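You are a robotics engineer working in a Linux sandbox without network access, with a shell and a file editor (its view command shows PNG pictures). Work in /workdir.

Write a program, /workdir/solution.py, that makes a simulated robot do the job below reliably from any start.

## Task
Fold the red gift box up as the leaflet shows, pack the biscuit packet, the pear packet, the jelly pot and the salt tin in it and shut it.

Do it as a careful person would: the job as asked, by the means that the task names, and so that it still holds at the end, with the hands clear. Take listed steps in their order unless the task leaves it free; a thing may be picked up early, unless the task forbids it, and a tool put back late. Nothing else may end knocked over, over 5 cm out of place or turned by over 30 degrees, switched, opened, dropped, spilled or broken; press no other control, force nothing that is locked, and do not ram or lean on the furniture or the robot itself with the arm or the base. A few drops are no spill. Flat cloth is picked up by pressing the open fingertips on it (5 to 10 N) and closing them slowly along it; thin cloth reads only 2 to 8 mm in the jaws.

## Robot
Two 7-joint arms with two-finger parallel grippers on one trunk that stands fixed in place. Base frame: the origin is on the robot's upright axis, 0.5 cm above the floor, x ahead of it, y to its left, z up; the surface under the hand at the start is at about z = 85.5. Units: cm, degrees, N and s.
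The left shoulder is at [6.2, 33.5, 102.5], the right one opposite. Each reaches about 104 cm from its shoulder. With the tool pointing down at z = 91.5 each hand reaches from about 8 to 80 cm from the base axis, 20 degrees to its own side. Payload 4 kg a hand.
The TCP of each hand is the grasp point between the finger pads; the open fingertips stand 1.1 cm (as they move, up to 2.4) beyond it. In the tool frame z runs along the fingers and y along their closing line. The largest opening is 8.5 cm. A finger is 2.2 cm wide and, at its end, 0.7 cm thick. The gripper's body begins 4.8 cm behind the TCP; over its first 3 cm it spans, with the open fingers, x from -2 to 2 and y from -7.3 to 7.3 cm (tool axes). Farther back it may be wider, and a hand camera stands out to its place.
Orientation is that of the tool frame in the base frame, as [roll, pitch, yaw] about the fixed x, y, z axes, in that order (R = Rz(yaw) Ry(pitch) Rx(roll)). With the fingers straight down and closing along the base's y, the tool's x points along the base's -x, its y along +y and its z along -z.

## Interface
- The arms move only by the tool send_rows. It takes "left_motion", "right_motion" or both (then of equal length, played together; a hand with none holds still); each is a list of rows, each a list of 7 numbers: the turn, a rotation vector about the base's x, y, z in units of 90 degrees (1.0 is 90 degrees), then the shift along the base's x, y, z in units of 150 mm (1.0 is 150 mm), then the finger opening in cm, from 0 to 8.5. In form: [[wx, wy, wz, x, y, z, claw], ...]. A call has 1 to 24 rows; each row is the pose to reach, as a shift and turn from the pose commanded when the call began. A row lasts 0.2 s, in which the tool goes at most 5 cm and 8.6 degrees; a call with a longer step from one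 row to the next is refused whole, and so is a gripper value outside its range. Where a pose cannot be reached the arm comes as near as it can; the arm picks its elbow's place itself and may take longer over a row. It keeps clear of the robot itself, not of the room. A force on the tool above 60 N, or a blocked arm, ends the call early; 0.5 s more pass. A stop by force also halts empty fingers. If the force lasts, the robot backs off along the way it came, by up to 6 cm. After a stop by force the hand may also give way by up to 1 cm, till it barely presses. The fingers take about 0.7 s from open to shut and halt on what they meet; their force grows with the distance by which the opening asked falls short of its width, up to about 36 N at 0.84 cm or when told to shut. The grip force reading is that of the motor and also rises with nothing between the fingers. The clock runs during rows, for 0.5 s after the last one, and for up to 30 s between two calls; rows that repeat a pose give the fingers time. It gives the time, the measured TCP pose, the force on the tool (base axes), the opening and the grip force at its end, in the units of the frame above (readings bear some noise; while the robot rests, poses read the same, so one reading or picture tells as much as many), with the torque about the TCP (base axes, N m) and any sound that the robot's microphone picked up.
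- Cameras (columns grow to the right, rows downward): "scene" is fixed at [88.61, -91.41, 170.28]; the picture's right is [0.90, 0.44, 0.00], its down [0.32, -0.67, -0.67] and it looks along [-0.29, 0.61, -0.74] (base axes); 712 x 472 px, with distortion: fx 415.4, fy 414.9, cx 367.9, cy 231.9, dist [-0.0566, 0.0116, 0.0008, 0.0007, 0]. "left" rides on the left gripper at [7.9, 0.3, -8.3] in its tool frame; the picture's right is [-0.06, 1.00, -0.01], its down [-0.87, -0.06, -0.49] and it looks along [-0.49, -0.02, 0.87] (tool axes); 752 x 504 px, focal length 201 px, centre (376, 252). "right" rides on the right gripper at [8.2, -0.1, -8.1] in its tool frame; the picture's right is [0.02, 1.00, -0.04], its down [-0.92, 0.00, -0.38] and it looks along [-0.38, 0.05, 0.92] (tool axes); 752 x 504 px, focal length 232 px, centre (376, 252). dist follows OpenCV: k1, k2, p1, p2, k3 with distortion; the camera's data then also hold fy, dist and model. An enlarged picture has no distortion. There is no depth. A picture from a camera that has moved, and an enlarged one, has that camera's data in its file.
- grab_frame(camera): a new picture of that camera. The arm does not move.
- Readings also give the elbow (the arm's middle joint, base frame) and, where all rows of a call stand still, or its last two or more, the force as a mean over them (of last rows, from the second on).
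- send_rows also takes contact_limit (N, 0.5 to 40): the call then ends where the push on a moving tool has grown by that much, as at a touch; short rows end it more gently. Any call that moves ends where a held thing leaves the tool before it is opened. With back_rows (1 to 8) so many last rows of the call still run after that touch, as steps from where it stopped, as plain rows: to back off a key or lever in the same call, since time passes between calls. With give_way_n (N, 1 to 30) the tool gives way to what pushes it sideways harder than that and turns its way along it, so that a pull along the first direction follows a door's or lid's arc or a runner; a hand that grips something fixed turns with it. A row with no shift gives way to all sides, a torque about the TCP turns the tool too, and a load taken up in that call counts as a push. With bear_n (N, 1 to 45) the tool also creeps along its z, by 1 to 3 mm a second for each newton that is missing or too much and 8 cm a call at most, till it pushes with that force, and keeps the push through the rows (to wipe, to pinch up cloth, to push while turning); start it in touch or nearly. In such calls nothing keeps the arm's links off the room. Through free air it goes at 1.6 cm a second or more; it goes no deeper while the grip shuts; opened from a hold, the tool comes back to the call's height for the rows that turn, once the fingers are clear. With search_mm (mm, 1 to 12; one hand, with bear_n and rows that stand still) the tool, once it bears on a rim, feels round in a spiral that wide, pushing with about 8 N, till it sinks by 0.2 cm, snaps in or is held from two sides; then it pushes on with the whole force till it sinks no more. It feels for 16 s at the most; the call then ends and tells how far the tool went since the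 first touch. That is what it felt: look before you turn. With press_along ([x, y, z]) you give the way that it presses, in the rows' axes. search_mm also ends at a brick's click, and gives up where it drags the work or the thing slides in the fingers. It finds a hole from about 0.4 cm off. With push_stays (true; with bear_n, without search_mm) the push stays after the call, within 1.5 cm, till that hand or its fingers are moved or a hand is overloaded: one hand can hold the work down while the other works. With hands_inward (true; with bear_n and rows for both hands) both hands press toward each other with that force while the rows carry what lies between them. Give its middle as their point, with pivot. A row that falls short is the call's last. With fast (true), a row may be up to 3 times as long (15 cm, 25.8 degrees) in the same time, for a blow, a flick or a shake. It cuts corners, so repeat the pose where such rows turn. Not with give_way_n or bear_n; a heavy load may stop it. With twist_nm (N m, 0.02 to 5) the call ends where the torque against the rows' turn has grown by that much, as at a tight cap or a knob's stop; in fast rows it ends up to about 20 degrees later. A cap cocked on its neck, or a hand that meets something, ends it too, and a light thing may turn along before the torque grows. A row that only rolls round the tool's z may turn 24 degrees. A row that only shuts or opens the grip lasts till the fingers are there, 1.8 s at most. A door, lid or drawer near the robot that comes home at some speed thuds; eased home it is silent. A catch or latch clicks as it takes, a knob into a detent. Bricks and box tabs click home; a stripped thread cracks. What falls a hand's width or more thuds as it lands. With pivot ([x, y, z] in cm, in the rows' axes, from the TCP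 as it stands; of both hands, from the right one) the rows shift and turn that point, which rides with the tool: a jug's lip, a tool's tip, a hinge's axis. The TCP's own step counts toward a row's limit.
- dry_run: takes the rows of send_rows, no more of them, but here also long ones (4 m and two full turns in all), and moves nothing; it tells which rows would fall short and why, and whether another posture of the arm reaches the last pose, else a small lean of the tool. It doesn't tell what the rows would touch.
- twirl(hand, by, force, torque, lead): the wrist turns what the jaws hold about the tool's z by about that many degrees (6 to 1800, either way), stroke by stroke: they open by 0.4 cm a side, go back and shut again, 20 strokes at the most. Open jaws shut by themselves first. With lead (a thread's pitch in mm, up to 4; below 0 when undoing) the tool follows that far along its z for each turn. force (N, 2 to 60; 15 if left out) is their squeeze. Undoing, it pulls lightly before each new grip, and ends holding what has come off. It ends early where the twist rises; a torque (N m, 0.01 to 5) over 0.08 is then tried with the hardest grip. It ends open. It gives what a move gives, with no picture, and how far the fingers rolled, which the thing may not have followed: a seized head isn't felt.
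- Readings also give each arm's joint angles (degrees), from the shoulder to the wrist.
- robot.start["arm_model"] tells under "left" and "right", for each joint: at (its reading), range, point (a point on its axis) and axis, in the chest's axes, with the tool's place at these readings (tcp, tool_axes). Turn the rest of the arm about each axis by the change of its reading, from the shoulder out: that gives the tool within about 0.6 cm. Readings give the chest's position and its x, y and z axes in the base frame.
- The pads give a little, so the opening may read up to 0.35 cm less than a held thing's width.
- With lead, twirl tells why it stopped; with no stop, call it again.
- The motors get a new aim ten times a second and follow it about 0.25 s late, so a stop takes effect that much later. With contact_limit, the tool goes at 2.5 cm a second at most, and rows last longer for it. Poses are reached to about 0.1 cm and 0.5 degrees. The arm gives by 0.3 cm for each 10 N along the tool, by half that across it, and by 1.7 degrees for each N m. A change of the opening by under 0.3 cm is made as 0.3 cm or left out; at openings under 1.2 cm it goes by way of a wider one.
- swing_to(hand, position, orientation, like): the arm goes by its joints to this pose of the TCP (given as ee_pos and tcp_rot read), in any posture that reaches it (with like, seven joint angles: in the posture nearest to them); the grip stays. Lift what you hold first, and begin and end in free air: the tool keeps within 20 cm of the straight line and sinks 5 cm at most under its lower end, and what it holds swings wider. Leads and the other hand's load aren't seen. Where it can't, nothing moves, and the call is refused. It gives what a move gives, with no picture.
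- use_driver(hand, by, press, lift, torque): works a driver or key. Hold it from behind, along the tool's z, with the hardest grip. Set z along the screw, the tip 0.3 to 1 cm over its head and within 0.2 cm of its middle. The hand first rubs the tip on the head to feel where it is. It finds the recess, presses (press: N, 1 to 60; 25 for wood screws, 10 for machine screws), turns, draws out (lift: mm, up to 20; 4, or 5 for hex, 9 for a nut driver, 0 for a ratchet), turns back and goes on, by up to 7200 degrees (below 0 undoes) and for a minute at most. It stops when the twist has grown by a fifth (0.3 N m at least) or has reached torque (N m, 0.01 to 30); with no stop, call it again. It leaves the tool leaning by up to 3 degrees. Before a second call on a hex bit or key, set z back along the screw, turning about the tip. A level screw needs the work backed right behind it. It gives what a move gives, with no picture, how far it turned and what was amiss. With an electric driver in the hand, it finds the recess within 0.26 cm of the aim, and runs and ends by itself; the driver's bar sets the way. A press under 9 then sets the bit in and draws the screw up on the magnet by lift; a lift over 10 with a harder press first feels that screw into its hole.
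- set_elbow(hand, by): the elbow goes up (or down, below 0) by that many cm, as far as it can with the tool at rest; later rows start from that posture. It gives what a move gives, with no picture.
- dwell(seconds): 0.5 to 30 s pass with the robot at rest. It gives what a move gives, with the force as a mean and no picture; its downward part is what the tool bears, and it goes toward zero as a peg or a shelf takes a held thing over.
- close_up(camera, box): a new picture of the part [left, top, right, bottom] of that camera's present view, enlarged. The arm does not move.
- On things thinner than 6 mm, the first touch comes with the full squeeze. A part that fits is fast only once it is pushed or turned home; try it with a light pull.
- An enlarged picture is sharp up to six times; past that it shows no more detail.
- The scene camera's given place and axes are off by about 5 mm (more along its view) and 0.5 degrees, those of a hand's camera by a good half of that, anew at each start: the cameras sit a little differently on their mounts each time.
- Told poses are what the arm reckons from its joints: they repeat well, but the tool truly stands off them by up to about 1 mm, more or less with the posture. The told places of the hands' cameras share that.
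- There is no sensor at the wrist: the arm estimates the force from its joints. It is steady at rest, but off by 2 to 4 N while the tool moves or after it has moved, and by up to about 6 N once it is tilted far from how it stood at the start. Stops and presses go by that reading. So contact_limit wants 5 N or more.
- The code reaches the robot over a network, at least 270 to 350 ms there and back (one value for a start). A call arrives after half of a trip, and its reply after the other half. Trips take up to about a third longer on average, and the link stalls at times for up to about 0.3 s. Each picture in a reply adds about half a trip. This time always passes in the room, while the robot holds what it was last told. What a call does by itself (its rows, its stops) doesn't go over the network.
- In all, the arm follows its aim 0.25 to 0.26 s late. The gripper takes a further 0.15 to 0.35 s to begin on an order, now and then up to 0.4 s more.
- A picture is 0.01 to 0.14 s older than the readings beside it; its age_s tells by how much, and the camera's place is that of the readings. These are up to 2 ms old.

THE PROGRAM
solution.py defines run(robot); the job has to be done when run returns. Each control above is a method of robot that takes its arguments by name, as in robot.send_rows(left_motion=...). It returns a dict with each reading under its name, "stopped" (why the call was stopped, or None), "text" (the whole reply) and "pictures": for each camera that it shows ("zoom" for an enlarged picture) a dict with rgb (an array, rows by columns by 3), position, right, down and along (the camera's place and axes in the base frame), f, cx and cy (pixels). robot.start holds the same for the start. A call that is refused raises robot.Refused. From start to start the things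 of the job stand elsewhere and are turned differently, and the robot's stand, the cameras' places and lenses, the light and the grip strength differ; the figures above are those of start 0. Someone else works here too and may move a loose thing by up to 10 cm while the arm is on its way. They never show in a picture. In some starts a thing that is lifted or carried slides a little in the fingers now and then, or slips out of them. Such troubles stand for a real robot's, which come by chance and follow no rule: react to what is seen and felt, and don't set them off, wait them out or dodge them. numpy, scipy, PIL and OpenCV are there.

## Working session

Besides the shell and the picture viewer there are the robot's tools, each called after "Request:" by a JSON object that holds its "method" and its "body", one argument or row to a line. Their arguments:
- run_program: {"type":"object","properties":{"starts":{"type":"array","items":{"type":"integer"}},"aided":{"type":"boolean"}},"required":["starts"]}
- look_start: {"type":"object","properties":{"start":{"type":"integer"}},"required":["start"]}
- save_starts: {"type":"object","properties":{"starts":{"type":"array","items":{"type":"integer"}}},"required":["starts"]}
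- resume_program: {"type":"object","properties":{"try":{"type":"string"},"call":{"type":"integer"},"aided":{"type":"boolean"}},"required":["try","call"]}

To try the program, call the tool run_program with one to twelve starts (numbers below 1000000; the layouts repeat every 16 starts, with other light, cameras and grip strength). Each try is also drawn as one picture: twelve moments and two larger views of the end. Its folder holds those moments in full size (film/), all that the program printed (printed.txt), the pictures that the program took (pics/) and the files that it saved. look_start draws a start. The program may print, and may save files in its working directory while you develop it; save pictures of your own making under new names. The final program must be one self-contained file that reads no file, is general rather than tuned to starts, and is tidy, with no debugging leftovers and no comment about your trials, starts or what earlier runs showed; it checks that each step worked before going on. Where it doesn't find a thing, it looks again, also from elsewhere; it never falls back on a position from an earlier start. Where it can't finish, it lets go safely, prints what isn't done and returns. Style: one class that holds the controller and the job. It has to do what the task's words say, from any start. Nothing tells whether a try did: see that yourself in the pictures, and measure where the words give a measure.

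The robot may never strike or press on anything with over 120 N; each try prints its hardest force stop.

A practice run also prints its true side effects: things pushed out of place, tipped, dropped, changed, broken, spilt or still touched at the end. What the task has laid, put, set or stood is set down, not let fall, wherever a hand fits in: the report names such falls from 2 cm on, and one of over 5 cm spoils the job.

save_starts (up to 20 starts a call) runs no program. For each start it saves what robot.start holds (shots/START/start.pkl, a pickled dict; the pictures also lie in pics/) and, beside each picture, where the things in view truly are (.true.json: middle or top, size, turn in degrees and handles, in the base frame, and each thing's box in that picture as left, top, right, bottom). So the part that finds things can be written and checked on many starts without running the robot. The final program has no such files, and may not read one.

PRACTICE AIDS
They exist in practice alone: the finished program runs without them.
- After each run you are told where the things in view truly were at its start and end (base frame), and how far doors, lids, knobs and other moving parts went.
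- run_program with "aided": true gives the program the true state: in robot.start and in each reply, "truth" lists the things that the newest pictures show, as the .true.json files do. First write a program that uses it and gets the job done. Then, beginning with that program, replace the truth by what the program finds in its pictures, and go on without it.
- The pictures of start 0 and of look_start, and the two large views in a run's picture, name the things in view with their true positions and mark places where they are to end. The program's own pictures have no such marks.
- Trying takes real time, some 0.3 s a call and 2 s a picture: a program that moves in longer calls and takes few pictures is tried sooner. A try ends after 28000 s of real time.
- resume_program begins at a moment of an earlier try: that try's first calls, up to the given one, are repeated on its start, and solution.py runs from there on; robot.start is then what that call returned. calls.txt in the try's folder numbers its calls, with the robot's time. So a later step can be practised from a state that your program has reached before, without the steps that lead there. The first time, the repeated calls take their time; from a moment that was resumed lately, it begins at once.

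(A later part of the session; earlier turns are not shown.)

```bash
cd /workdir; cat src/3_vision.py
```

```text
    # Seeing the box

    @staticmethod
    def view(name, picture):
        rgb = cv2.GaussianBlur(np.asarray(picture["rgb"], np.float32), (0, 0), 0.8)
        return {"name": name, "rgb": rgb, "red": redness(rgb), "f": picture["f"],
                "centre": np.array([picture["cx"], picture["cy"]]) - 0.5,
                "position": np.array(picture["position"], float),
                "axes": np.column_stack([picture[key] for key in ("right", "down", "along")])}

    def snap(self, name):
        return self.view(name, self.robot.grab_frame(camera=name)["pictures"][name])

    def camera(self, view, mount=None):
        """The view's camera, corrected by how it truly sits: turn, shift and focal length in %."""
        mount = self.mount[view["name"]] if mount is None else mount
        return (view["position"] + view["axes"] @ mount[3:6],
                view["axes"] @ cv2.Rodrigues(np.radians(mount[:3]))[0],
                view["f"] * (1 + mount[6] / 100), view["centre"])

    def assemble(self, box, folds):
        """For each panel, the turn and shift that take it from the cut pattern to the base frame."""
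        placed = {None: (rotation(UP, box[2]), self.point([0, 0, CARD / 2], box))}
        for name, (parent, hinge, way, _) in PANELS.items():
            turn, shift = placed[parent]
            hinge = np.array([*hinge, 0.0])
            fold = rotation([way[1], -way[0], 0], folds[name])
            placed[name] = turn @ fold, shift + turn @ (hinge - fold @ hinge)
        del placed[None]
        return placed

    @staticmethod
    def silhouette(camera, placed, shape):
        mask = np.zeros(shape, np.uint8)
        for name, (turn, shift) in placed.items():
            pixels = project(camera, np.array(PANELS[name][3]) @ turn[:, :2].T + shift)
            cv2.fillPoly(mask, [np.int32(np.round(pixels * 16))], 1, shift=4)
        return mask

    def overlap(self, views, box, folds):
        """Red pixels less plainly other ones that the box would cover; a dark gripper may hide it."""
        placed, total = self.assemble(box, folds), 0.0
        for view in views:
            if "vote" not in view:
                view["vote"] = np.where(view["red"] > 0.25, 1.0, -1.0 * (view["rgb"][..., 0] > 85))
            total += view["vote"][self.silhouette(self.camera(view), placed, view["red"].shape) > 0].sum()
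        return total

    def rim_points(self, camera, placed):
        """Points along every panel's edge, on the face that the camera sees, and the edges' ways."""
        points, ways = [], []
        for name, (turn, shift) in placed.items():
            face = turn[:, 2] * np.sign(turn[:, 2] @ (camera[0] - shift)) * CARD / 2
            points.append(self.edges[name][0] @ turn.T + shift + face)
            ways.append(self.edges[name][1] @ turn.T)
        return np.vstack(points), np.vstack(ways)

    def match_edges(self, view, reach):
        """Find the card's outline within `reach` cm of where it is expected.

        Gives the rim points' indices, the pixels found and the outward normals, scaled to cm.
        """
        camera, placed = self.camera(view), self.assemble(self.box, self.folds)
        mask = self.silhouette(camera, placed, view["red"].shape).astype(np.float32)
        points, ways = self.rim_points(camera, placed)
        pixels = project(camera, points)
        scale = np.maximum((points - camera[0]) @ camera[1][:, 2], 0.5) / camera[2]
        normals = unit(project(camera, points + 0.05 * ways) - pixels + 1e-9)[:, ::-1] * [1, -1]
        ahead, behind = (np.max([sample(mask, pixels + s * d * normals) for d in (3, 6)], axis=0) for s in (1, -1))
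        normals[ahead > behind] *= -1
        index = np.flatnonzero((np.minimum(ahead, behind) < 0.1) & (scale * camera[2] > 5))
        pixels, normals, scale = pixels[index], normals[index], scale[index]
        offsets = np.linspace(-reach, reach, 61) / scale[:, None]

        def profile(image, extra):
            return sample(image, pixels[:, None] + (offsets + extra)[..., None] * normals[:, None])

        contrast = view["rgb"] @ np.float32([1, -1.6, 0])
        slope = profile(contrast, -0.7) - profile(contrast, 0.7)
        plausible = ((profile(view["red"], -2) > 0.28) & (profile(view["red"], 2) < 0.22)
                     & (profile(view["rgb"][..., 0], 3) > 0.8 * profile(view["rgb"][..., 0], -3)))
        slope = np.where(plausible, slope, 0)
        best = slope.argmax(axis=1)
        good = (slope.max(axis=1) > 5) & (best > 0) & (best < 60)
        found = pixels + offsets[np.arange(len(best)), best, None] * normals
        return index[good], found[good], (normals * scale[:, None])[good]

    def fit(self, views, loose, cameras=()):
        """Fit the box's place, the `loose` folds (name -> spread) and the cameras' mounts to the outline.

        Gives for each view the number of outline points that agree with the result.
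        """
        expected = np.r_[self.box, [self.folds[name] for name in loose], np.zeros(7 * len(cameras))]
        spread = np.r_[0.6, 0.6, 2.5, list(loose.values()), [0.3, 0.3, 0.3, 0.25, 0.25, 0.35, 0.4] * len(cameras)]

        def errors(change):
            state = expected + change * spread
            self.box = state[:3]
            self.folds.update(zip(loose, state[3:]))
            self.mount.update(zip(cameras, state[3 + len(loose):].reshape(-1, 7)))
            placed, parts = self.assemble(self.box, self.folds), []
            for view, (index, found, normals) in zip(views, matches):
                camera = self.camera(view)
                pixels = project(camera, self.rim_points(camera, placed)[0][index])
                parts.append(((pixels - found) * normals).sum(axis=1))
            return np.concatenate(parts)

        change, identity = np.zeros(len(spread)), np.eye(len(spread))
        for reach in (1.2, 0.8, 0.5, 0.3, 0.3):
            matches = [self.match_edges(view, reach) for view in views]
            base, start = errors(change), change
            slopes = np.column_stack([(errors(change + 1e-3 * step) - base) / 1e-3 for step in identity])
            for _ in range(6):
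                weighted = slopes.T / EDGE_NOISE ** 2 / (1 + (4 * (base + slopes @ (change - start)) / reach) ** 2)
                change = np.linalg.solve(weighted @ slopes + identity, weighted @ (slopes @ start - base))
            agreeing = np.abs(errors(change)) < 0.1
        return [part.sum() for part in np.split(agreeing, np.cumsum([len(match[0]) for match in matches])[:-1])]

    def search(self, views, stride):
        """Climb to the place where the box covers the most red."""
        box = self.box
        best = self.overlap(views, box, self.folds)
        while stride > 0.4:
            trials = [box + s * stride * step for step in np.diag([1.0, 1.0, 4.0]) for s in (1, -1)]
            scores = [self.overlap(views, trial, self.folds) for trial in trials]
            if max(scores) > best:
                box, best = trials[np.argmax(scores)], max(scores)
            else:
                stride /= 2
        return box

    def look(self, hands, *doubtful):
        """Measure anew where the box stands, and how far the `doubtful` panels are folded."""
        self.require(any(self.locate([self.snap(name) for name in cameras], doubtful)
                         for cameras in (hands.split(), SIDE, self.mount)), "the box isn't to be seen")

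    def locate(self, views, doubtful):
        """Fit from what is expected. A fit from elsewhere wins by covering more red and matching more outline."""
        expected, elsewhere = dict(self.folds), self.search(views, 4.0)
        loose = {name: 8.0 if name in doubtful else 2.0 for name in PANELS if name not in self.locked}

        def attempt(best, box, folds):
            self.box, self.folds = box, dict(folds)
            agreeing, red = sum(self.fit(views, loose)), self.overlap(views, self.box, self.folds)
            if best:
                gain = (red - best.red) / max(best.red, 1000)
                if gain < 0.005 or agreeing + min(250 * gain, 20) < best.agreeing + 5:
                    return best
            return Fit(agreeing, red, self.box, {**expected, **{name: self.folds[name] for name in doubtful}})

        best = None
        for box in self.box, elsewhere:
            best = attempt(best, box, expected)
            for name in doubtful:
                trials = [{**best.folds, name: angle} for angle in expected[name] + np.arange(-120, 61, 6)]
                best = attempt(best, best.box, max(
                    trials, key=lambda folds: self.overlap(views, best.box, folds) - 3 * abs(folds[name] - expected[name])))
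        self.box, self.folds = best.box, best.folds
        return best.agreeing > 25

    def spot_blank(self, views):
        """Slide the cut pattern over a map of the table's red; gives the best place and its share of red."""
        xs, ys = np.arange(0.0, 110.0), np.arange(-80.0, 80.0)
        grid = np.stack([*np.meshgrid(xs, ys), np.full((len(ys), len(xs)), self.table)], axis=-1)
        seen = np.array([sample(view["red"], project(self.camera(view), grid)) for view in views])
        red = np.float32((seen > 0.25).sum(axis=0) / np.maximum(np.isfinite(seen).sum(axis=0), 1))
        best = (0.0, None)
        for yaw in range(-180, 180, 3):
            pattern = np.zeros((69, 69), np.float32)
            for *_, outline in PANELS.values():
                corners = np.array(outline) @ rotation(UP, yaw)[:2, :2].T + 34
                cv2.fillPoly(pattern, [np.int32(np.round(corners * 16))], 1, shift=4)
            kernel = (2 * pattern - cv2.dilate(pattern, np.ones((7, 7)))) / pattern.sum()
            _, share, _, (i, j) = cv2.minMaxLoc(cv2.filter2D(red, -1, kernel, borderType=cv2.BORDER_CONSTANT))
            if share > best[0]:
                best = (share, np.array([xs[i], ys[j], float(yaw)]))
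        return best[1], best[0]

    def feel_table(self):
        self.travel("right", self.at([0, 0, 3.5], tool(0)))
        self.require(not self.move("right", self.at([0, 0, -3], tool(0)), step=0.3, contact_limit=6),
                     "the table isn't felt")
        self.press("right", 8)
        self.table = fingertip(self.measured("right"))[2] - CARD
        self.let_go("right", 0)

    def measure_blank(self):
        """Fit the blank and both hand cameras to views from several sides; False if they disagree."""
        views = []
        for place, axes in (([-7, -2, 19], tool(0, 12, 180)), ([3, -6, 17], tool(80))):
            self.travel("right", self.at(place, axes))
            views.append(self.snap("right"))
        self.box = self.search(views[-1:], 4.0)
        self.fit(views[-1:], {})
        self.feel_table()
        views.append(self.snap("right"))
        self.park("right")
        for place, axes in (([-4, 12, 17], tool(20, 30, 140)), ([4.5, 5.5, 12], tool(75, 35, 90)),
                            ([3, 8, 12], tool(-20, 30, 100))):
            self.travel("left", relaxed("left", self.at(place, axes)))
            views.append(self.snap("left"))
        return min(self.fit(views, {}, tuple(SIDE))) > 40

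    def survey(self):
        """Find the blank, the table's height and, roughly, the things."""
        views = {name: self.view(name, picture) for name, picture in self.robot.start["pictures"].items()}
        for hand, s in SIDE.items():
            self.unwind(hand, (np.array([40.0, 5 + 18 * s, 115]), tool(-25 * s), 0.0))
        for _ in range(3):
            self.box, share = self.spot_blank(views.values())
            if share > 0.35 and self.measure_blank():
                self.blank = self.box.copy()
                for name, labels in self.read_labels(views["left"], self.table + 4).items():
                    self.glimpses += [label.top for label in labels if abs(label.length / KINDS[name].length - 1) < 0.25][:1]
                return
            for hand, s in SIDE.items():
                self.travel(hand, (np.array([45.0, 18 * s, 115]), tool(-25 * s), 0.0))
            views = {name: self.snap(name) for name in views}
        self.require(False, "the flat box isn't to be seen")

    @staticmethod
    def require(condition, trouble):
        if not condition:
            raise RuntimeError(trouble)
```

```bash
cd /workdir; cat src/5_pack.py
```

```text
    # Seeing the things

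    def read_labels(self, view, height):
        """For each thing, what may be its label if that lies at this height, the likeliest first.

        A label is outlined by its brightness or, where a shadow crosses it, by its hue.
        """
        camera, shades, found = self.camera(view), np.log(view["rgb"] + 8), {}
        bright = patches(camera, view["rgb"].min(axis=2), range(24, 245, 8), height)
        for name, kind in KINDS.items():
            untinted = patches(camera, -shades @ np.float32(kind.tint), np.arange(-1.2, 0.4, 0.06), height)
            found[name] = [Thing(patch.middle, patch.yaw, patch.along * (5.55 if kind.slim == 1 else 4.31))
                           for candidates, least in ((bright, 0.06), (untinted, 0.4))
                           for patch in candidates if is_label(kind, patch, camera, shades, least)]
        return found

    def triangulate(self, kind, eyes, labels):
        """The thing, if the two labels seen from the two eyes are one of the right size and height."""
        rays = [label.top - eye for label, eye in zip(labels, eyes)]
        scales = np.linalg.lstsq(np.c_[rays[0], -rays[1]], eyes[1] - eyes[0], rcond=None)[0]
        tops, lengths = eyes + scales[:, None] * rays, scales * [label.length for label in labels]
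        if (np.linalg.norm(tops[0] - tops[1]) < 0.4 and 1.8 < tops[0, 2] - self.table < 9
                and abs(lengths.mean() / kind.length - 1) < 0.12 and np.ptp(lengths) < 0.07 * kind.length):
            return Thing(tops.mean(axis=0), labels[0].yaw, lengths.mean())

    def match_body(self, name, views):
        """How a thing that shows no label may lie, by the outline of its colour, the best match first.

        From one view alone, it is taken to keep its height and its side up.
        """
        kind, known, level = KINDS[name], self.things[name], self.table + 2
        cameras, ways = [self.camera(view) for view in views], np.array([heading(a) for a in range(0, 360, 15)])
        blobs = [patches(camera, np.log(view["rgb"] + 8) @ np.float32(kind.tint), np.arange(-0.2, 1.6, 0.1), level, 70)
                 for camera, view in zip(cameras, views)]

        def placed(state):
            return Thing(np.r_[state[1:], known.top[2]][:3], state[0], known.length, roll)

        def misfit(state):
            outlines = [on_plane(camera, project(camera, body(kind, placed(state))), level) for camera in cameras]
            return np.concatenate([(outline @ ways.T).max(axis=0) - (blob.outline @ ways.T).max(axis=0)
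                                   for outline, blob in zip(outlines, group)])

        matches = []
        for *group, roll in itertools.product(*blobs, (90, 180) if len(views) > 1 else [known.roll]):
            if np.linalg.norm(group[0].middle - group[-1].middle) < 2.5 and 0.2 < group[0].along / known.length < 0.45:
                result = least_squares(misfit, np.r_[group[0].yaw, group[0].middle][:2 + len(views)], max_nfev=10)
                thing, error = placed(result.x), np.sqrt(np.mean(result.fun ** 2))
                if error < 0.25 and -0.8 < thing.top[2] - section(kind, thing)[1] - self.table < 4.5:
                    matches.append((error, thing))
        return [thing for _, thing in sorted(matches, key=lambda match: match[0])]

    def sight_things(self, spot, turn):
        """Look down on a spot from two places, and note the things near it that both pictures agree on."""
        views, fixed = [], {}
        near_box = np.linalg.norm(spot[:2] - self.box[:2]) < 26
        yaw = azimuth(spot - SHOULDER["left"]) + turn
        for s in (-1, 1):
            place = np.r_[spot[:2], self.table + (27 if near_box else 19)] - 7 * heading(yaw) + 5 * s * heading(yaw + 90)
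            self.hop("left", relaxed("left", (place, tool(yaw, 8, yaw + 180), 0.0)))
            views.append(self.snap("left"))
        eyes, labels = [self.camera(view)[0] for view in views], [self.read_labels(view, self.table + 4) for view in views]
        for name, kind in KINDS.items():
            seen = [self.triangulate(kind, eyes, pair) for pair in itertools.product(labels[0][name], labels[1][name])]
            for thing in seen + (self.match_body(name, views) if name in self.fallen else []):
                if thing and np.linalg.norm((thing.top - spot)[:2]) < 20:
                    fixed.setdefault(name, thing)
        self.things.update(fixed)
        return fixed

    def find_thing(self, name):
        """Look where the thing was last seen, round the box, by the other things and all over, till it is right below."""
        spots = sorted(self.glimpses, key=lambda spot: np.linalg.norm(spot - np.median(self.glimpses, axis=0)))
        by_box = [self.point([-2, v, 0]) for v in (16, 0)]
        if name in self.things:
            spots = [self.things[name].top, *by_box, self.things[name].top, self.things[name].top] + spots
        spots += by_box + [np.array([x, y, 0.0]) for y in (10, 30, 50) for x in (42, 60)]
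        for spot, turn in zip(spots, itertools.cycle((0, 0, 0, 35, -35))):
            if name in self.sight_things(spot, turn):
                top = self.things[name].top
                if np.linalg.norm((top - spot)[:2]) < 7 or any(name in self.sight_things(top, way) for way in (0, 35)):
                    return
        self.require(False, f"the {name} isn't to be seen")

    def obstacles(self, but):
        """Points on the edges of the box and of the other things."""
        points = [self.edges[name][0] @ turn.T + shift for name, (turn, shift) in self.assemble(self.box, self.folds).items()]
        return np.vstack(points + [body(KINDS[name], thing) for name, thing in self.things.items() if name != but])

    # Packing

    def best_grasp(self, name):
        """The open pose round the thing that leaves the most room to its neighbours."""
        kind, thing, others, choices = KINDS[name], self.things[name], self.obstacles(name), []
        width, height = section(kind, thing)
        turns = range(0, 360, 10 if width == thing.length else 180)
        offsets = [0] if kind.slim == 1 else np.arange(-2, 1.6, 0.5)
        for turn, offset, spare in itertools.product(turns, offsets, (2.0, 1.2, 0.7)):
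            yaw = thing.yaw + turn
            axes = tool(yaw, kind.lean, yaw + 180)
            tip = thing.top + (offset + 0.7 * sin(kind.lean)) * heading(yaw) + (0.7 + PAD * sin(kind.lean) - height) * UP
            pose = tip - tip_length(width) * axes[:, 2], axes, width + spare
            merit = 5 * min(clearance(pose, others), spare / 2) - strain("left", pose)
            choices.append((merit - 0.5 * abs(offset) - abs(wrapped(yaw - self.box[2])) / 120, pose))
        return max(choices, key=lambda choice: choice[0])[1]

    def squeeze(self, width, force=5.0):
        """Shut the left jaws in their smallest steps till they hold gently."""
        for gap in np.arange(width + 0.1, width - 1.2, -0.31):
            self.grip("left", gap)
            if self.reply["left_gripper_force"] > force / 2:
                return True
        return False

    def glance(self, name):
        """Look at the thing from where the hand is and note its place. Gives how far it has gone, or None if unseen."""
        known, view = self.things[name], self.snap("left")
        sightings = self.match_body(name, [view]) if known.roll else self.read_labels(view, known.top[2])[name]
        for reach, seen in itertools.product((2, 15), sightings):
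            if np.linalg.norm(seen.top - known.top) < reach and abs(seen.length / known.length - 1) < 0.1:
                self.things[name] = seen._replace(length=known.length)
                swing = 0 if KINDS[name].slim == 1 else known.length / 2 * abs(sin(seen.yaw - known.yaw))
                return max(np.linalg.norm(seen.top - known.top), swing)

    def unmoved(self, name, tolerance):
        return (self.glance(name) or 0) < tolerance

    def pick(self, name):
        self.hop("left", shifted(self.best_grasp(name), 7 * UP))
        if not self.unmoved(name, 1.0):
            return False
        pose = self.best_grasp(name)
        self.travel("left", shifted(pose, 7 * UP), shifted(pose, 3.5 * UP))
        if (self.unmoved(name, 0.5) and self.move("left", pose, step=0.4, contact_limit=6) and self.unmoved(name, 0.6)
                and self.squeeze(section(KINDS[name], self.things[name])[0])):
            self.held = name
            return True
        self.grip("left", pose[2])
        self.move("left", shifted(pose, 7 * UP))
        return False

    def carry(self, *poses):
        """Move the held thing; False if it has slipped out."""
        for pose in poses:
            for _ in range(3):
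                arrived = self.move("left", opened(pose, self.aim["left"][2]), step=1.8)
                if self.reply["left_gripper_force"] < 2 and not self.squeeze(self.aim["left"][2] - 0.41):
                    self.fallen.add(self.held)
                    self.held = None
                    return False
                if arrived:
                    break
            self.require(arrived, f"the way of the {self.held} is blocked")
        return True

    def set_down(self, pose):
        """Lower the held thing to the pose, or till it touches, and open just clear of it."""
        self.move("left", opened(pose, self.aim["left"][2]), step=0.3, contact_limit=6)
        self.held = None
        self.grip("left", self.gap("left") + 0.6)

    def put(self, name):
        """Carry the thing into the box and set it down; False if it slips out or is then seen elsewhere."""
        kind, thing, grasp = KINDS[name], self.things[name], self.aim["left"]
        if kind.side:
            u, v = 0.4, kind.side * (6.2 - kind.slim * thing.length / 2)
        else:
            u, v = self.lane_end - thing.length / 2, self.lane()[0]
        level = turned(grasp, thing.top, UP, self.box[2] - azimuth(grasp[1][:, 0]))
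        height = CARD + section(kind, thing)[1]

        def at(*place):
            return opened(shifted(level, self.point(place) + height * UP - thing.top), self.aim["left"][2])

        entry, outside = min(u, 0.4), np.clip(self.local(thing.top)[1], v, 19)
        if not self.carry(shifted(grasp, (at(0, 0, 8)[0] - grasp[0]) * UP), at(-3, outside, 8), at(-2.5, v, 8)):
            return False
        self.look("right")
        if not self.carry(at(entry, v, 7.5), at(u, v, 3)):
            return False
        self.set_down(at(u, v, 0))
        self.move("left", at(u, v, 3), at(entry, v, 8), step=1.5)
        place = self.point([u, v, height])
        self.things[name] = thing._replace(top=place, yaw=self.box[2])
        if self.glance(name) is None:
            self.move("left", at(-2.5, v, 12))
            self.glance(name)
        return np.linalg.norm(self.things[name].top - place) < 1.5

    def lane(self):
        """The middle (v) and width of the room between the packets once they lie at the sides."""
        left, right = (kind.side * (8.2 - kind.slim * self.things[name].length) for name, kind in KINDS.items() if kind.side)
        return (left + right) / 2, left - right

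    def spread_packets(self):
        """Open the fingers between the packets to shove them to the sides, where the hand doesn't fit."""
        v, width = self.lane()

        def at(u, v, z, gap=0.0):
            return self.at([u, v, z], tool(0, 15, 180), gap)

        self.travel("left", at(0.6, v, 9))
        self.look("right")
        self.move("left", at(0.6, v, 4))
        if self.move("left", at(0.6, v, 1.1), step=0.4, contact_limit=6):
            self.move("left", *[at(0.6, v, 1.1, gap) for gap in np.linspace(0, width - 2 * FINGER, 8) for _ in range(2)])
            self.grip("left", 3)
        self.move("left", at(0.6, v, 9, 3))

    def make_room(self):
        """Slide the box away from the things, to where both hands reach it for packing and shutting."""
        def needs(box):
            return [("left", self.at([u, v, z], tool(0, lean, 180), box=box))
                    for u, v, lean in ((0.4, 4, 20), (0.4, -4.3, 20), (-2.2, 0, 10)) for z in (1, 9)] + [
                    ("right", self.at([14, 0, 24], tool(0, 20, -120), box=box)),
                    ("right", self.at([8.5, 0, 12], tool(0, 20, -90), box=box))]

        def crowding(box):
            spans = [np.linalg.norm((thing.top - self.point([u, 10, 0], box))[:2])
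                     for thing in self.things.values() for u in (-6, 2, 10)]
            return max(0, 16 - min(spans)) ** 2 + 0.3 * self.toward_leaflet(box) ** 0.5

        for name in KINDS:
            if name not in self.things:
                self.find_thing(name)
        self.slide("right", needs, crowding)
        self.let_go("right")
        self.park("right")
        self.look("right")

    def pack(self, name):
        for _ in range(6):
            self.find_thing(name)
            if self.pick(name) and self.put(name):
                break
            self.move("left", shifted(self.aim["left"], 6 * UP))
        else:
            self.require(False, f"the {name} doesn't come to lie in the box")
        if KINDS[name].side < 0:
            self.spread_packets()
        elif not KINDS[name].side:
            self.lane_end = self.local(self.things[name].top)[0] - self.things[name].length / 2 - 0.35
        self.travel("left", *[self.at([-3, v, 10], tool(0, 15, 180), 3) for v in (self.local(self.aim["left"][0])[1], 19)])
```

```bash
cd /workdir; cat src/4_fold.py
```

```text
    # Folding the walls

    def pin(self, place, yaw, force):
        """The left fingertip holds the box's floor down."""
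        def pose():
            return relaxed("left", self.at([*place, 1.1], tool(yaw, 35, 90)))

        for _ in range(4):
            aimed = self.box
            self.travel("left", shifted(pose(), 7 * UP))
            self.move("left", pose())
            self.look("left right")
            if np.linalg.norm((self.box - aimed)[:2]) < 0.7:
                return self.press("left", force)
            self.move("left", shifted(self.aim["left"], 7 * UP))
        self.require(False, "the box doesn't stay in its place")

    def draw_blank(self, way):
        """Drag the pinned blank along by the finger that holds it down."""
        self.press("left", 12)
        self.move("left", shifted(self.aim["left"], 1.5 * self.axes @ way), step=0.2)
        self.press("left", 40)
        self.box = self.box + self.axes @ way
        self.look("left right")

    def pry(self, hinge, outward, length, preload):
        """Lift a flat panel's free edge by friction: push it toward its hinge and rise along its arc.

        Where the finger finds no table, the table's edge would stop it, so the card is drawn out over that edge.
        """
        way, depth = heading(outward), 0.8

        def at(radius, height):
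            return self.at(np.r_[hinge, height] + radius * way, tool(outward + 180), corner=(PAD, 0))

        self.travel("right", at(length + 0.7, 8))
        self.move("right", at(length + 0.7, 2), at(length + 0.6, 0.4), at(length + 0.6, -0.2), at(length + 0.6, -0.45))
        if self.local(fingertip(self.measured("right")))[2] < -0.25:
            self.move("right", at(length + 2, 8))
            self.draw_blank(way)
            self.move("right", at(length + 0.7, 2))
        self.move("right", *[at(length - d, -0.2) for d in (-0.6, -0.5, 0.3, depth)])
        for _ in range(4):
            missing = preload - way @ self.force("right")
            if missing < 2 or depth > 2.4:
                break
            depth += missing / STIFFNESS
            self.move("right", at(length - depth, -0.2))
        slid = length - way @ self.axes.T @ (self.measured("right")[0] - at(0, 0)[0])
        self.move("right", *[at(length * cos(a) - slid - (depth - slid) * min(1, (64 - a) / 40), length * sin(a))
                             for a in range(0, 41, 4)])

    def crease(self, hand, way_in, way_out, limit=16):
        """Push a panel well past its place, give the fold time to set and let it spring back. False if it jams."""
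        self.move(hand, *way_in, step=1.1, contact_limit=limit)
        short = [np.linalg.norm(self.aim[hand][0] - pose[0]) for pose in way_in]
        if short[-1] > 1.2:
            self.move(hand, *way_in[np.argmin(short)::-1], over(way_in[0]), step=1.5)
            return False
        self.wait()
        return self.move(hand, *way_out, step=2.0)

    def fold_until(self, hand, panel, least, action, tries=4):
        """Repeat an action till it goes through and the camera sees the panel folded far enough."""
        for _ in range(tries):
            through = action()
            self.folds[panel] = 90.0
            self.look(hand, panel)
            if through and self.folds[panel] >= least:
                self.folds[panel] = 90.0
                return
        self.require(False, f"the {panel} panel doesn't stay folded")

    def raise_front(self):
        def at(u, v, z):
            return self.at([u, v, z], tool(0), corner=(PAD, 0))

        self.pry([-6.1, 5.5], 180, 5.83, 20)
        self.move("right", at(-7, 5.5, 3.4), at(-11.5, 5.5, 3.4), step=1.2)
        self.move("right", at(-11.5, -1.8, 2.2))
        return self.crease("right", [at(-8, -1.8, 3.4), at(-2.7, -1.8, 3.4), at(-1.95, -1.8, 2.25)],
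                           [at(-3.5, -1.8, 4), at(-8.5, -1.8, 4), at(-10, -1.8, 9)], 30)

    def raise_right_back_ear(self):
        def at(v, z):
            return self.at([8.2, -v, z], tool(90), corner=(PAD, 0))

        self.pry([8.2, -9.85], -90, 5.72, 12)
        return self.crease("right", [at(9, 3.4), at(6.8, 3.3), at(5.9, 2.3)], [at(8, 4.3), at(12, 4.3), at(14, 9)], 30)

    def sweep_ear(self, hand, end):
        """Turn in the ear on the hand's side of the upright front (end -1) or back (end 1) wall.

        The finger rises as it goes, and the back wall is pressed less from halfway on,
        so that the ear's corner doesn't catch on the card below it.
        """
        s = SIDE[hand]

        def at(angle, lift=0.0):
            height = lift + (np.interp(angle, [60, 110], [3.1, 3.7]) if end > 0 else np.interp(angle, [-20, 70], [1.8, 3.0]))
            if hand == "right":
                axes = tool(0)
            elif end < 0:
                axes = tool(50, 20, 130)
            else:
                axes = tool(np.clip(0.7 * angle, 0, 72), 45 - 0.15 * max(0, angle), 115 + 0.25 * max(0, angle))
            normal = np.array([end * cos(angle), s * sin(angle), 0])
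            along = np.array([-end * sin(angle), s * cos(angle), 0])
            stand_off = PAD * abs(axes[:, 0] @ normal) + 1.2 * abs(axes[:, 1] @ normal)
            radius = 3.7 if end > 0 and angle < 50 else 4.3
            return relaxed(hand, self.at([6.1 * end, 9.85 * s, height] + radius * along + stand_off * normal, axes))

        way = [at(a) for a in np.linspace(-20 if end > 0 else -55, 155, 20)]
        self.travel(hand, over(way[0]))
        if not self.move(hand, way[0], step=1.0, contact_limit=7):
            self.move(hand, over(way[0]), step=1.5)
            return False
        if end > 0 and self.move(hand, *way[:11], step=1.1, contact_limit=16):
            self.press(OTHER[hand], 15)
            del way[:10]
        return self.crease(hand, way, [at(a) for a in range(140, 49, -15)] + [at(50, 6)])

    def raise_back(self):
        """Lever the back wall up by its right ear, stroke by stroke, and keep hold of that ear."""
        def grasp(angle, lean):
            place = np.array([6.1, -9.85, 0]) + rotation(-V, angle) @ [2.1, 0, 2.0]
            return self.at(place, tool(0, lean, 180))

        last_lean = next((a for a in range(42, 32, -1) if stretch("right", self.tipped("right", grasp(90, a))) > NEAREST), 32)
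        for _ in range(7):
            angle = self.folds["back"]
            leans = np.arange(max(-35, angle + last_lean - 89.5), 20)
            lean = next((a for a in leans if stretch("right", backed(grasp(angle, a), 5)) < FARTHEST + 1), 20)
            pose = opened(grasp(angle, lean), 6)
            self.travel("right", backed(pose, 5))
            self.move("right", pose, step=1.5)
            top = angle + last_lean - lean
            if 0.1 < self.grip("right", 0) < 0.5:
                hinge, axis = self.point([6.1, 0, 0.1]), -self.axes[:, 1]
                if top > 86:
                    self.let_go("left", 0)
                    self.park("left")
                    self.move("right", *arc(self.aim["right"], hinge, axis, 89.5 - angle))
                    self.press("right", 35)
                    self.folds["back"] = 91.5
                    if self.back_stands():
                        return self.look("left")
                else:
                    self.move("right", *arc(self.aim["right"], hinge, axis, top - angle))
                    self.wait()
                    self.folds["back"] = 0.6 * top - 7
                    self.move("right", *arc(self.aim["right"], hinge, axis, self.folds["back"] - top))
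            self.release_ear()
        self.require(False, "the back wall doesn't come up")

    def back_stands(self):
        """False if the ear has slipped in the jaws, so that the back wall is seen to have sprung back."""
        views, sprung = [self.snap("left")], {**self.folds, "back": 46.0}
        if self.overlap(views, self.box, sprung) > self.overlap(views, self.box, self.folds):
            self.folds = sprung
        return self.folds["back"] > 80

    def release_ear(self, *doubtful):
        self.ease("right")
        self.grip("right", 6)
        self.move("right", backed(self.aim["right"], 5))
        self.look("left right", "back", *doubtful)

    def square_front(self, hand):
        """Push the front wall upright again, so that its ears lie low and out of the way."""
        def at(u, z):
            return relaxed(hand, self.at([u, 5 * SIDE[hand], z], tool(0, 20 * (hand == "left"), 160), corner=(PAD, 0)))

        self.travel(hand, at(-9, 9))
        self.move(hand, at(-9, 4.5), at(-7.5, 4.5), step=1.5)
        self.move(hand, at(-6.1, 4.5), step=0.3)
        self.move(hand, at(-9, 4.5), at(-8, 10))

    def push_wing_back(self):
        """Bend the left wing backward, out of the way of the rising side panel."""
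        way = [relaxed("left", self.at([6 + 4.2 * sin(a), 9.25 + 4.2 * cos(a), 12.3], tool(-40, 35, 140), corner=(PAD, 0)))
               for a in range(-30, 51, 16)]
        self.travel("left", shifted(way[0], -2 * self.axes[:, 0]))
        self.move("left", *way, step=0.8)
        self.wait(2)
        self.move("left", *way[::-1])
        self.folds["left wing"] = -21.0

    def tipped(self, holder, pose, share=1.0):
        """A pose that goes along as the box is tipped over the floor's edge on the holding hand's side."""
        s = SIDE[holder]
        return turned(pose, self.point([0, 10.05 * s, 0]), -s * self.axes[:, 0], share * TIP[holder])

    def raise_side(self, hand):
        """The other hand tips the box so that a finger gets under the side panel and stands it up."""
        s, holder = SIDE[hand], OTHER[hand]

        def at(radius, angle):
            place = [-0.5, s * (10.2 + radius * cos(angle)), radius * sin(angle)]
            pose = self.at(place, rotation(V, -10) @ tool(-90 * s, 45, 90 * s), corner=(PAD, 0))
            return relaxed(hand, self.tipped(holder, pose))

        self.ease(holder)
        start = self.aim[holder]
        line = arm_line(holder, self.tipped(holder, start))
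        shift = max(0, NEAREST - 1 - np.linalg.norm(line)) * heading(azimuth(line))
        tipping = [shifted(self.tipped(holder, start, share), share * shift) for share in np.linspace(0, 1, 10)]
        self.box = self.box + shift
        self.travel(hand, at(14, 20))
        self.move(holder, *tipping)
        self.press(holder, 12)
        self.move(hand, at(12.9, -3), at(10.7, -14), step=1.1)
        way = (10.2, -5), (9.8, 5), (9.4, 20), (9.2, 38), (9.1, 55), (8.3, 66), (7, 76), (5.3, 85), (5, 92)
        raised = self.crease(hand, [at(*place) for place in way], [at(6.5, 70), at(9, 50), at(14, 40)])
        self.ease(holder)
        self.move(holder, *[self.tipped(holder, shifted(start, shift), share) for share in np.linspace(1, 0, 10)])
        self.press(holder, 15)
        if "back" in self.locked:
            return raised
        if not self.back_stands():
            self.release_ear("left wall")
            self.raise_back()
            return False
        if self.folds["back"] > 90:
            self.slacken_back()
        return raised

    def slacken_back(self):
        """Let the back wall lean out a little, so that the side's rim passes inside its top corner."""
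        self.press("right", 7)
        self.ease("right")
        self.move("right", *arc(self.aim["right"], self.point([6.1, 0, 0]), self.axes[:, 1], 4, 1))
        self.press("right", 7)
        self.folds["back"] -= 4

    def roll_side(self, hand):
        """One open finger rolls the lining over the ears; then both squeeze it onto the wall."""
        s, wide = SIDE[hand], 4.2

        def at(v, z, lean, gap=wide, pitch=None):
            axes = rotation(-V, pitch or fitting) @ tool(0, lean, 90 * s)
            return self.at([1, s * v, z], axes, gap, (0, s * gap / 2))

        fitting = next((a for a in range(22, 36) if stretch(hand, at(6, 2.6, 0, pitch=a)) < FARTHEST + 1), 36)
        self.travel(hand, at(20.5, 8.5, 20))
        self.move(hand, at(19.2, 6.8, 20), *[at(10.4 + r * cos(a), r * sin(a), 13 + a / 5)
                                           for r, a in zip((9.5, 9, 8.6, 8.3, 8.3), range(45, 86, 10))], step=1.0)
        self.move(hand, *[at(10.4 - r * cos(a), 6 + r * sin(a), 30) for r, a in ((2.3, 70), (2.8, 50), (3.4, 30), (3.7, 10), (3.7, 0))],
                  step=0.5)
        self.move(hand, *[at(10.3 - wide * cos(a), z, a) for a, z in ((20, 4.8), (10, 3.7), (0, 2.6))],
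                  step=0.5, turn=3.0)
        for gap in (3.4, 2.6, 1.8, 1.2, 0.3):
            self.move(hand, *[at(10.25 - max(gap, 0.5), 2.2, 0, gap)] * 2)
        doubled = 0.5 < self.gap(hand) < 0.9
        self.let_go(hand)
        return doubled

    def seat_tabs(self, hand):
        """Press on the side wall's rim till its two tabs have clicked into the slots."""
        pose = relaxed(hand, self.at([0, 9.8 * SIDE[hand], 6.3], tool(0, 28, 180), corner=(-PAD, 0)))
        self.travel(hand, shifted(pose, 2 * UP))
        self.grip(hand, 0)
        self.move(hand, pose, step=1.0)
        for force in (10, 18, 28):
            self.press(hand, force)
            self.wait(1)
            self.ease(hand)
            if self.clicks >= 2:
                break
        self.let_go(hand, 0)
        return self.clicks >= 2

    def wall_grip(self, hand, box=None):
        return self.at([-2.3, 9.85 * SIDE[hand], 3.0], tool(0, 30, 180), box=box)

    def hold_wall(self, hand):
        for _ in range(3):
            pose = opened(self.wall_grip(hand), 3)
            self.travel(hand, shifted(pose, self.axes @ [-2, 0, 7]))
            self.look(hand)
            self.move(hand, opened(self.wall_grip(hand), 3), step=1.5)
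            if 0.5 < self.grip(hand, 0) < 0.9:
                return self.press(hand, 12)
            self.let_go(hand)
        self.require(False, f"the {hand} wall can't be held")

    def slide(self, holder, needs, dislike):
        """Slide the box, within the room that the blank took, to where the poses `needs(box)` are in easy reach."""
        room = cv2.convexHull(np.float32([corner for panel in PANELS.values() for corner in panel[3]]))

        def cost(box):
            strains = [strain(*need) ** 2 for need in needs(box) + [(holder, self.wall_grip(holder, box))]]
            return 3 * sum(strains) + dislike(box) + np.abs(box - self.box) @ [0.3, 0.3, 0.1]

        places = []
        for u, v, turn in itertools.product(range(-3, 6), range(-2, 13), range(-40, 41, 5)):
            corners = np.array(PANELS["floor"][3]) @ rotation(UP, turn)[:2, :2].T + [u, v]
            if all(cv2.pointPolygonTest(room, tuple(corner), True) > -0.6 for corner in corners):
                places.append(np.r_[self.point([u, v, 0], self.blank)[:2], self.blank[2] + turn])
        goal = min(places, key=cost)
        self.ease(holder)
        start, middle, change = self.aim[holder], self.point([0, 0, 0]), goal - self.box
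        self.move(holder, *[shifted(turned(start, middle, UP, t * change[2]), [*(t * change[:2]), 0.15])
                            for t in np.linspace(0, 1, 12)])
        self.box = goal
        self.press(holder, 12)

    def toward_leaflet(self, box):
        """Dislike of places that leave the right hand little room on the box's right."""
        side = heading(self.blank[2] + 90)[:2]
        return (12 - side @ (box - self.blank)[:2]) ** 2

    def fold_side(self, hand):
        self.clicks = 0
        self.require(any(self.raise_side(hand) and self.roll_side(hand) for _ in range(4)), f"the {hand} side doesn't roll over")
        parts = [f"{hand} {part}" for part in ("wall", "rim", "lining", "front ear", "back ear")]
        self.folds.update(dict.fromkeys(parts, 90.0), front=89.0, back=88.5)
        self.locked.update(parts, ["front", "back"])
        for _ in range(3):
            self.look(hand)
            if self.seat_tabs(hand):
                return
        self.require(False, f"the {hand} side doesn't lock")

    def fold_walls(self):
        self.pin([5, 7.5], -40, 40)
        self.fold_until("right", "front", 78, self.raise_front)
        self.fold_until("right", "right front ear", 70, lambda: self.sweep_ear("right", -1))
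        self.square_front("right")
        self.fold_until("right", "right back ear", 70, self.raise_right_back_ear)
        self.let_go("left", 0)
        slant = self.axes[:, 0] @ relaxed("left", self.at([0, 4.1, 1.1], tool(80, 35, 90)))[1][:, 2]
        self.pin(np.array([-0.7, 4.1]) + 10 * slant, 80, 20)
        self.raise_back()
        self.fold_until("left", "left front ear", 70, lambda: self.sweep_ear("left", -1))
        self.square_front("left")
        self.push_wing_back()
        self.travel("left", relaxed("left", self.at([0, 19, 10], tool(0, 45, 115))))
        self.look("left")
        self.fold_until("left", "left back ear", 70, lambda: self.sweep_ear("left", 1))
        self.fold_side("left")
        self.hold_wall("left")
        self.let_go("right")
        self.park("right")
        self.slide("left", lambda box: [("right", self.at([0, -v, 6], tool(0, 30, toward), box=box))
                                        for v, toward in ((21, -135), (10, 180))], self.toward_leaflet)
        self.look("right")
        self.fold_side("right")

    # Creasing the lid's flaps

    def wing_pose(self, hand, u, v, z, gap=4.6, box=None):
        """Jaws astride the upright lid's side; u and v place the near finger from the wing's hinge."""
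        s = SIDE[hand]
        return self.at([6.6 + u, s * (9.25 + v), z], tool(-90 * s, 38, 90 * s), gap, (PAD, s * gap / 2), box)

    def fold_wing(self, hand):
        """Sweep the wing round with one finger, then squeeze it toward the lid with both."""
        def at(*place):
            return self.wing_pose(hand, *place)

        self.travel(hand, backed(at(-4, 3.5, 11), 9), backed(at(3.3, 3.5, 11), 7))
        self.move(hand, at(3.3, 3.5, 11), step=2.0)
        self.move(hand, at(1.3, 3.6, 11), at(-1.2, 3.4, 10.6), at(-3.7, 2.6, 9.6), at(-4, 1.6, 10), at(-4, 0.5, 10.8),
                  at(-3.8, -1, 12), at(-3.4, -2, 13), *[at(-2.8, -2.7, 13, 3.0)] * 2, step=0.7)
        self.move(hand, *[at(-1.15, -2.7, 13, 1.35)] * 2, step=1.1)
        self.wait()
        squeezed = self.gap(hand) < 1.75
        return self.move(hand, at(-3.4, -1, 13), at(-3.4, 1.5, 13), backed(at(-3.4, 1.5, 13), 8), step=2.0) and squeezed

    def tuck_grip(self, lid, tuck, radius, gap=0.0, box=None):
        """The left jaws on the tuck flap; the lid and the flap lean forward from upright by these angles."""
        place = LID_HINGE + 2 * V + LID * rotation(-V, lid) @ UP + radius * rotation(-V, tuck) @ UP
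        return self.at(place, rotation(-V, tuck) @ tool(90, 38, 90), gap, box=box)

    def fold_tuck(self):
        """Bend the tuck flap forward and the lid backward, which also leaves the box wide open."""
        for _ in range(3):
            lid = self.folds["back"] + self.folds["lid"] - 90
            tuck = lid + self.folds["tuck"]
            self.travel("left", backed(self.tuck_grip(lid, tuck, 7.5, 7), 5), self.tuck_grip(lid, tuck, 7.5, 7))
            self.move("left", self.tuck_grip(lid, tuck, 3, 7), step=1.5)
            held = 0.1 < self.grip("left", 0) < 0.5
            if held:
                way = [self.tuck_grip(*angles, 2) for angles in np.linspace([lid, tuck], [-48, 57], 15)]
                self.move("left", *way)
                self.wait(5)
                self.move("left", *way[:7:-1])
                self.folds.update(lid=-24.0, tuck=62.0)
            self.grip("left", 4)
            self.move("left", backed(self.aim["left"], 9))
            self.look("left", "lid", "tuck")
            if held and self.folds["tuck"] > 40:
                return
        self.require(False, "the tuck flap doesn't stay folded")

    def crease_lid(self):
        for hand in ("right", "left"):
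            holder = OTHER[hand]

            def needs(box):
                poses = [backed(self.wing_pose(hand, 3.3, 3.5, 11, box=box), 7)]
                if hand == "left":
                    poses.append(self.tuck_grip(0, 0, 7.5, box=box))
                return [(hand, pose) for pose in poses]

            if hand == "left":
                self.hold_wall(holder)
                self.let_go(hand)
            self.park(hand)
            self.slide(holder, needs, self.toward_leaflet)
            self.look(hand, "lid")
            self.fold_until(hand, f"{hand} wing", 70, lambda: self.fold_wing(hand))
        self.fold_tuck()
```

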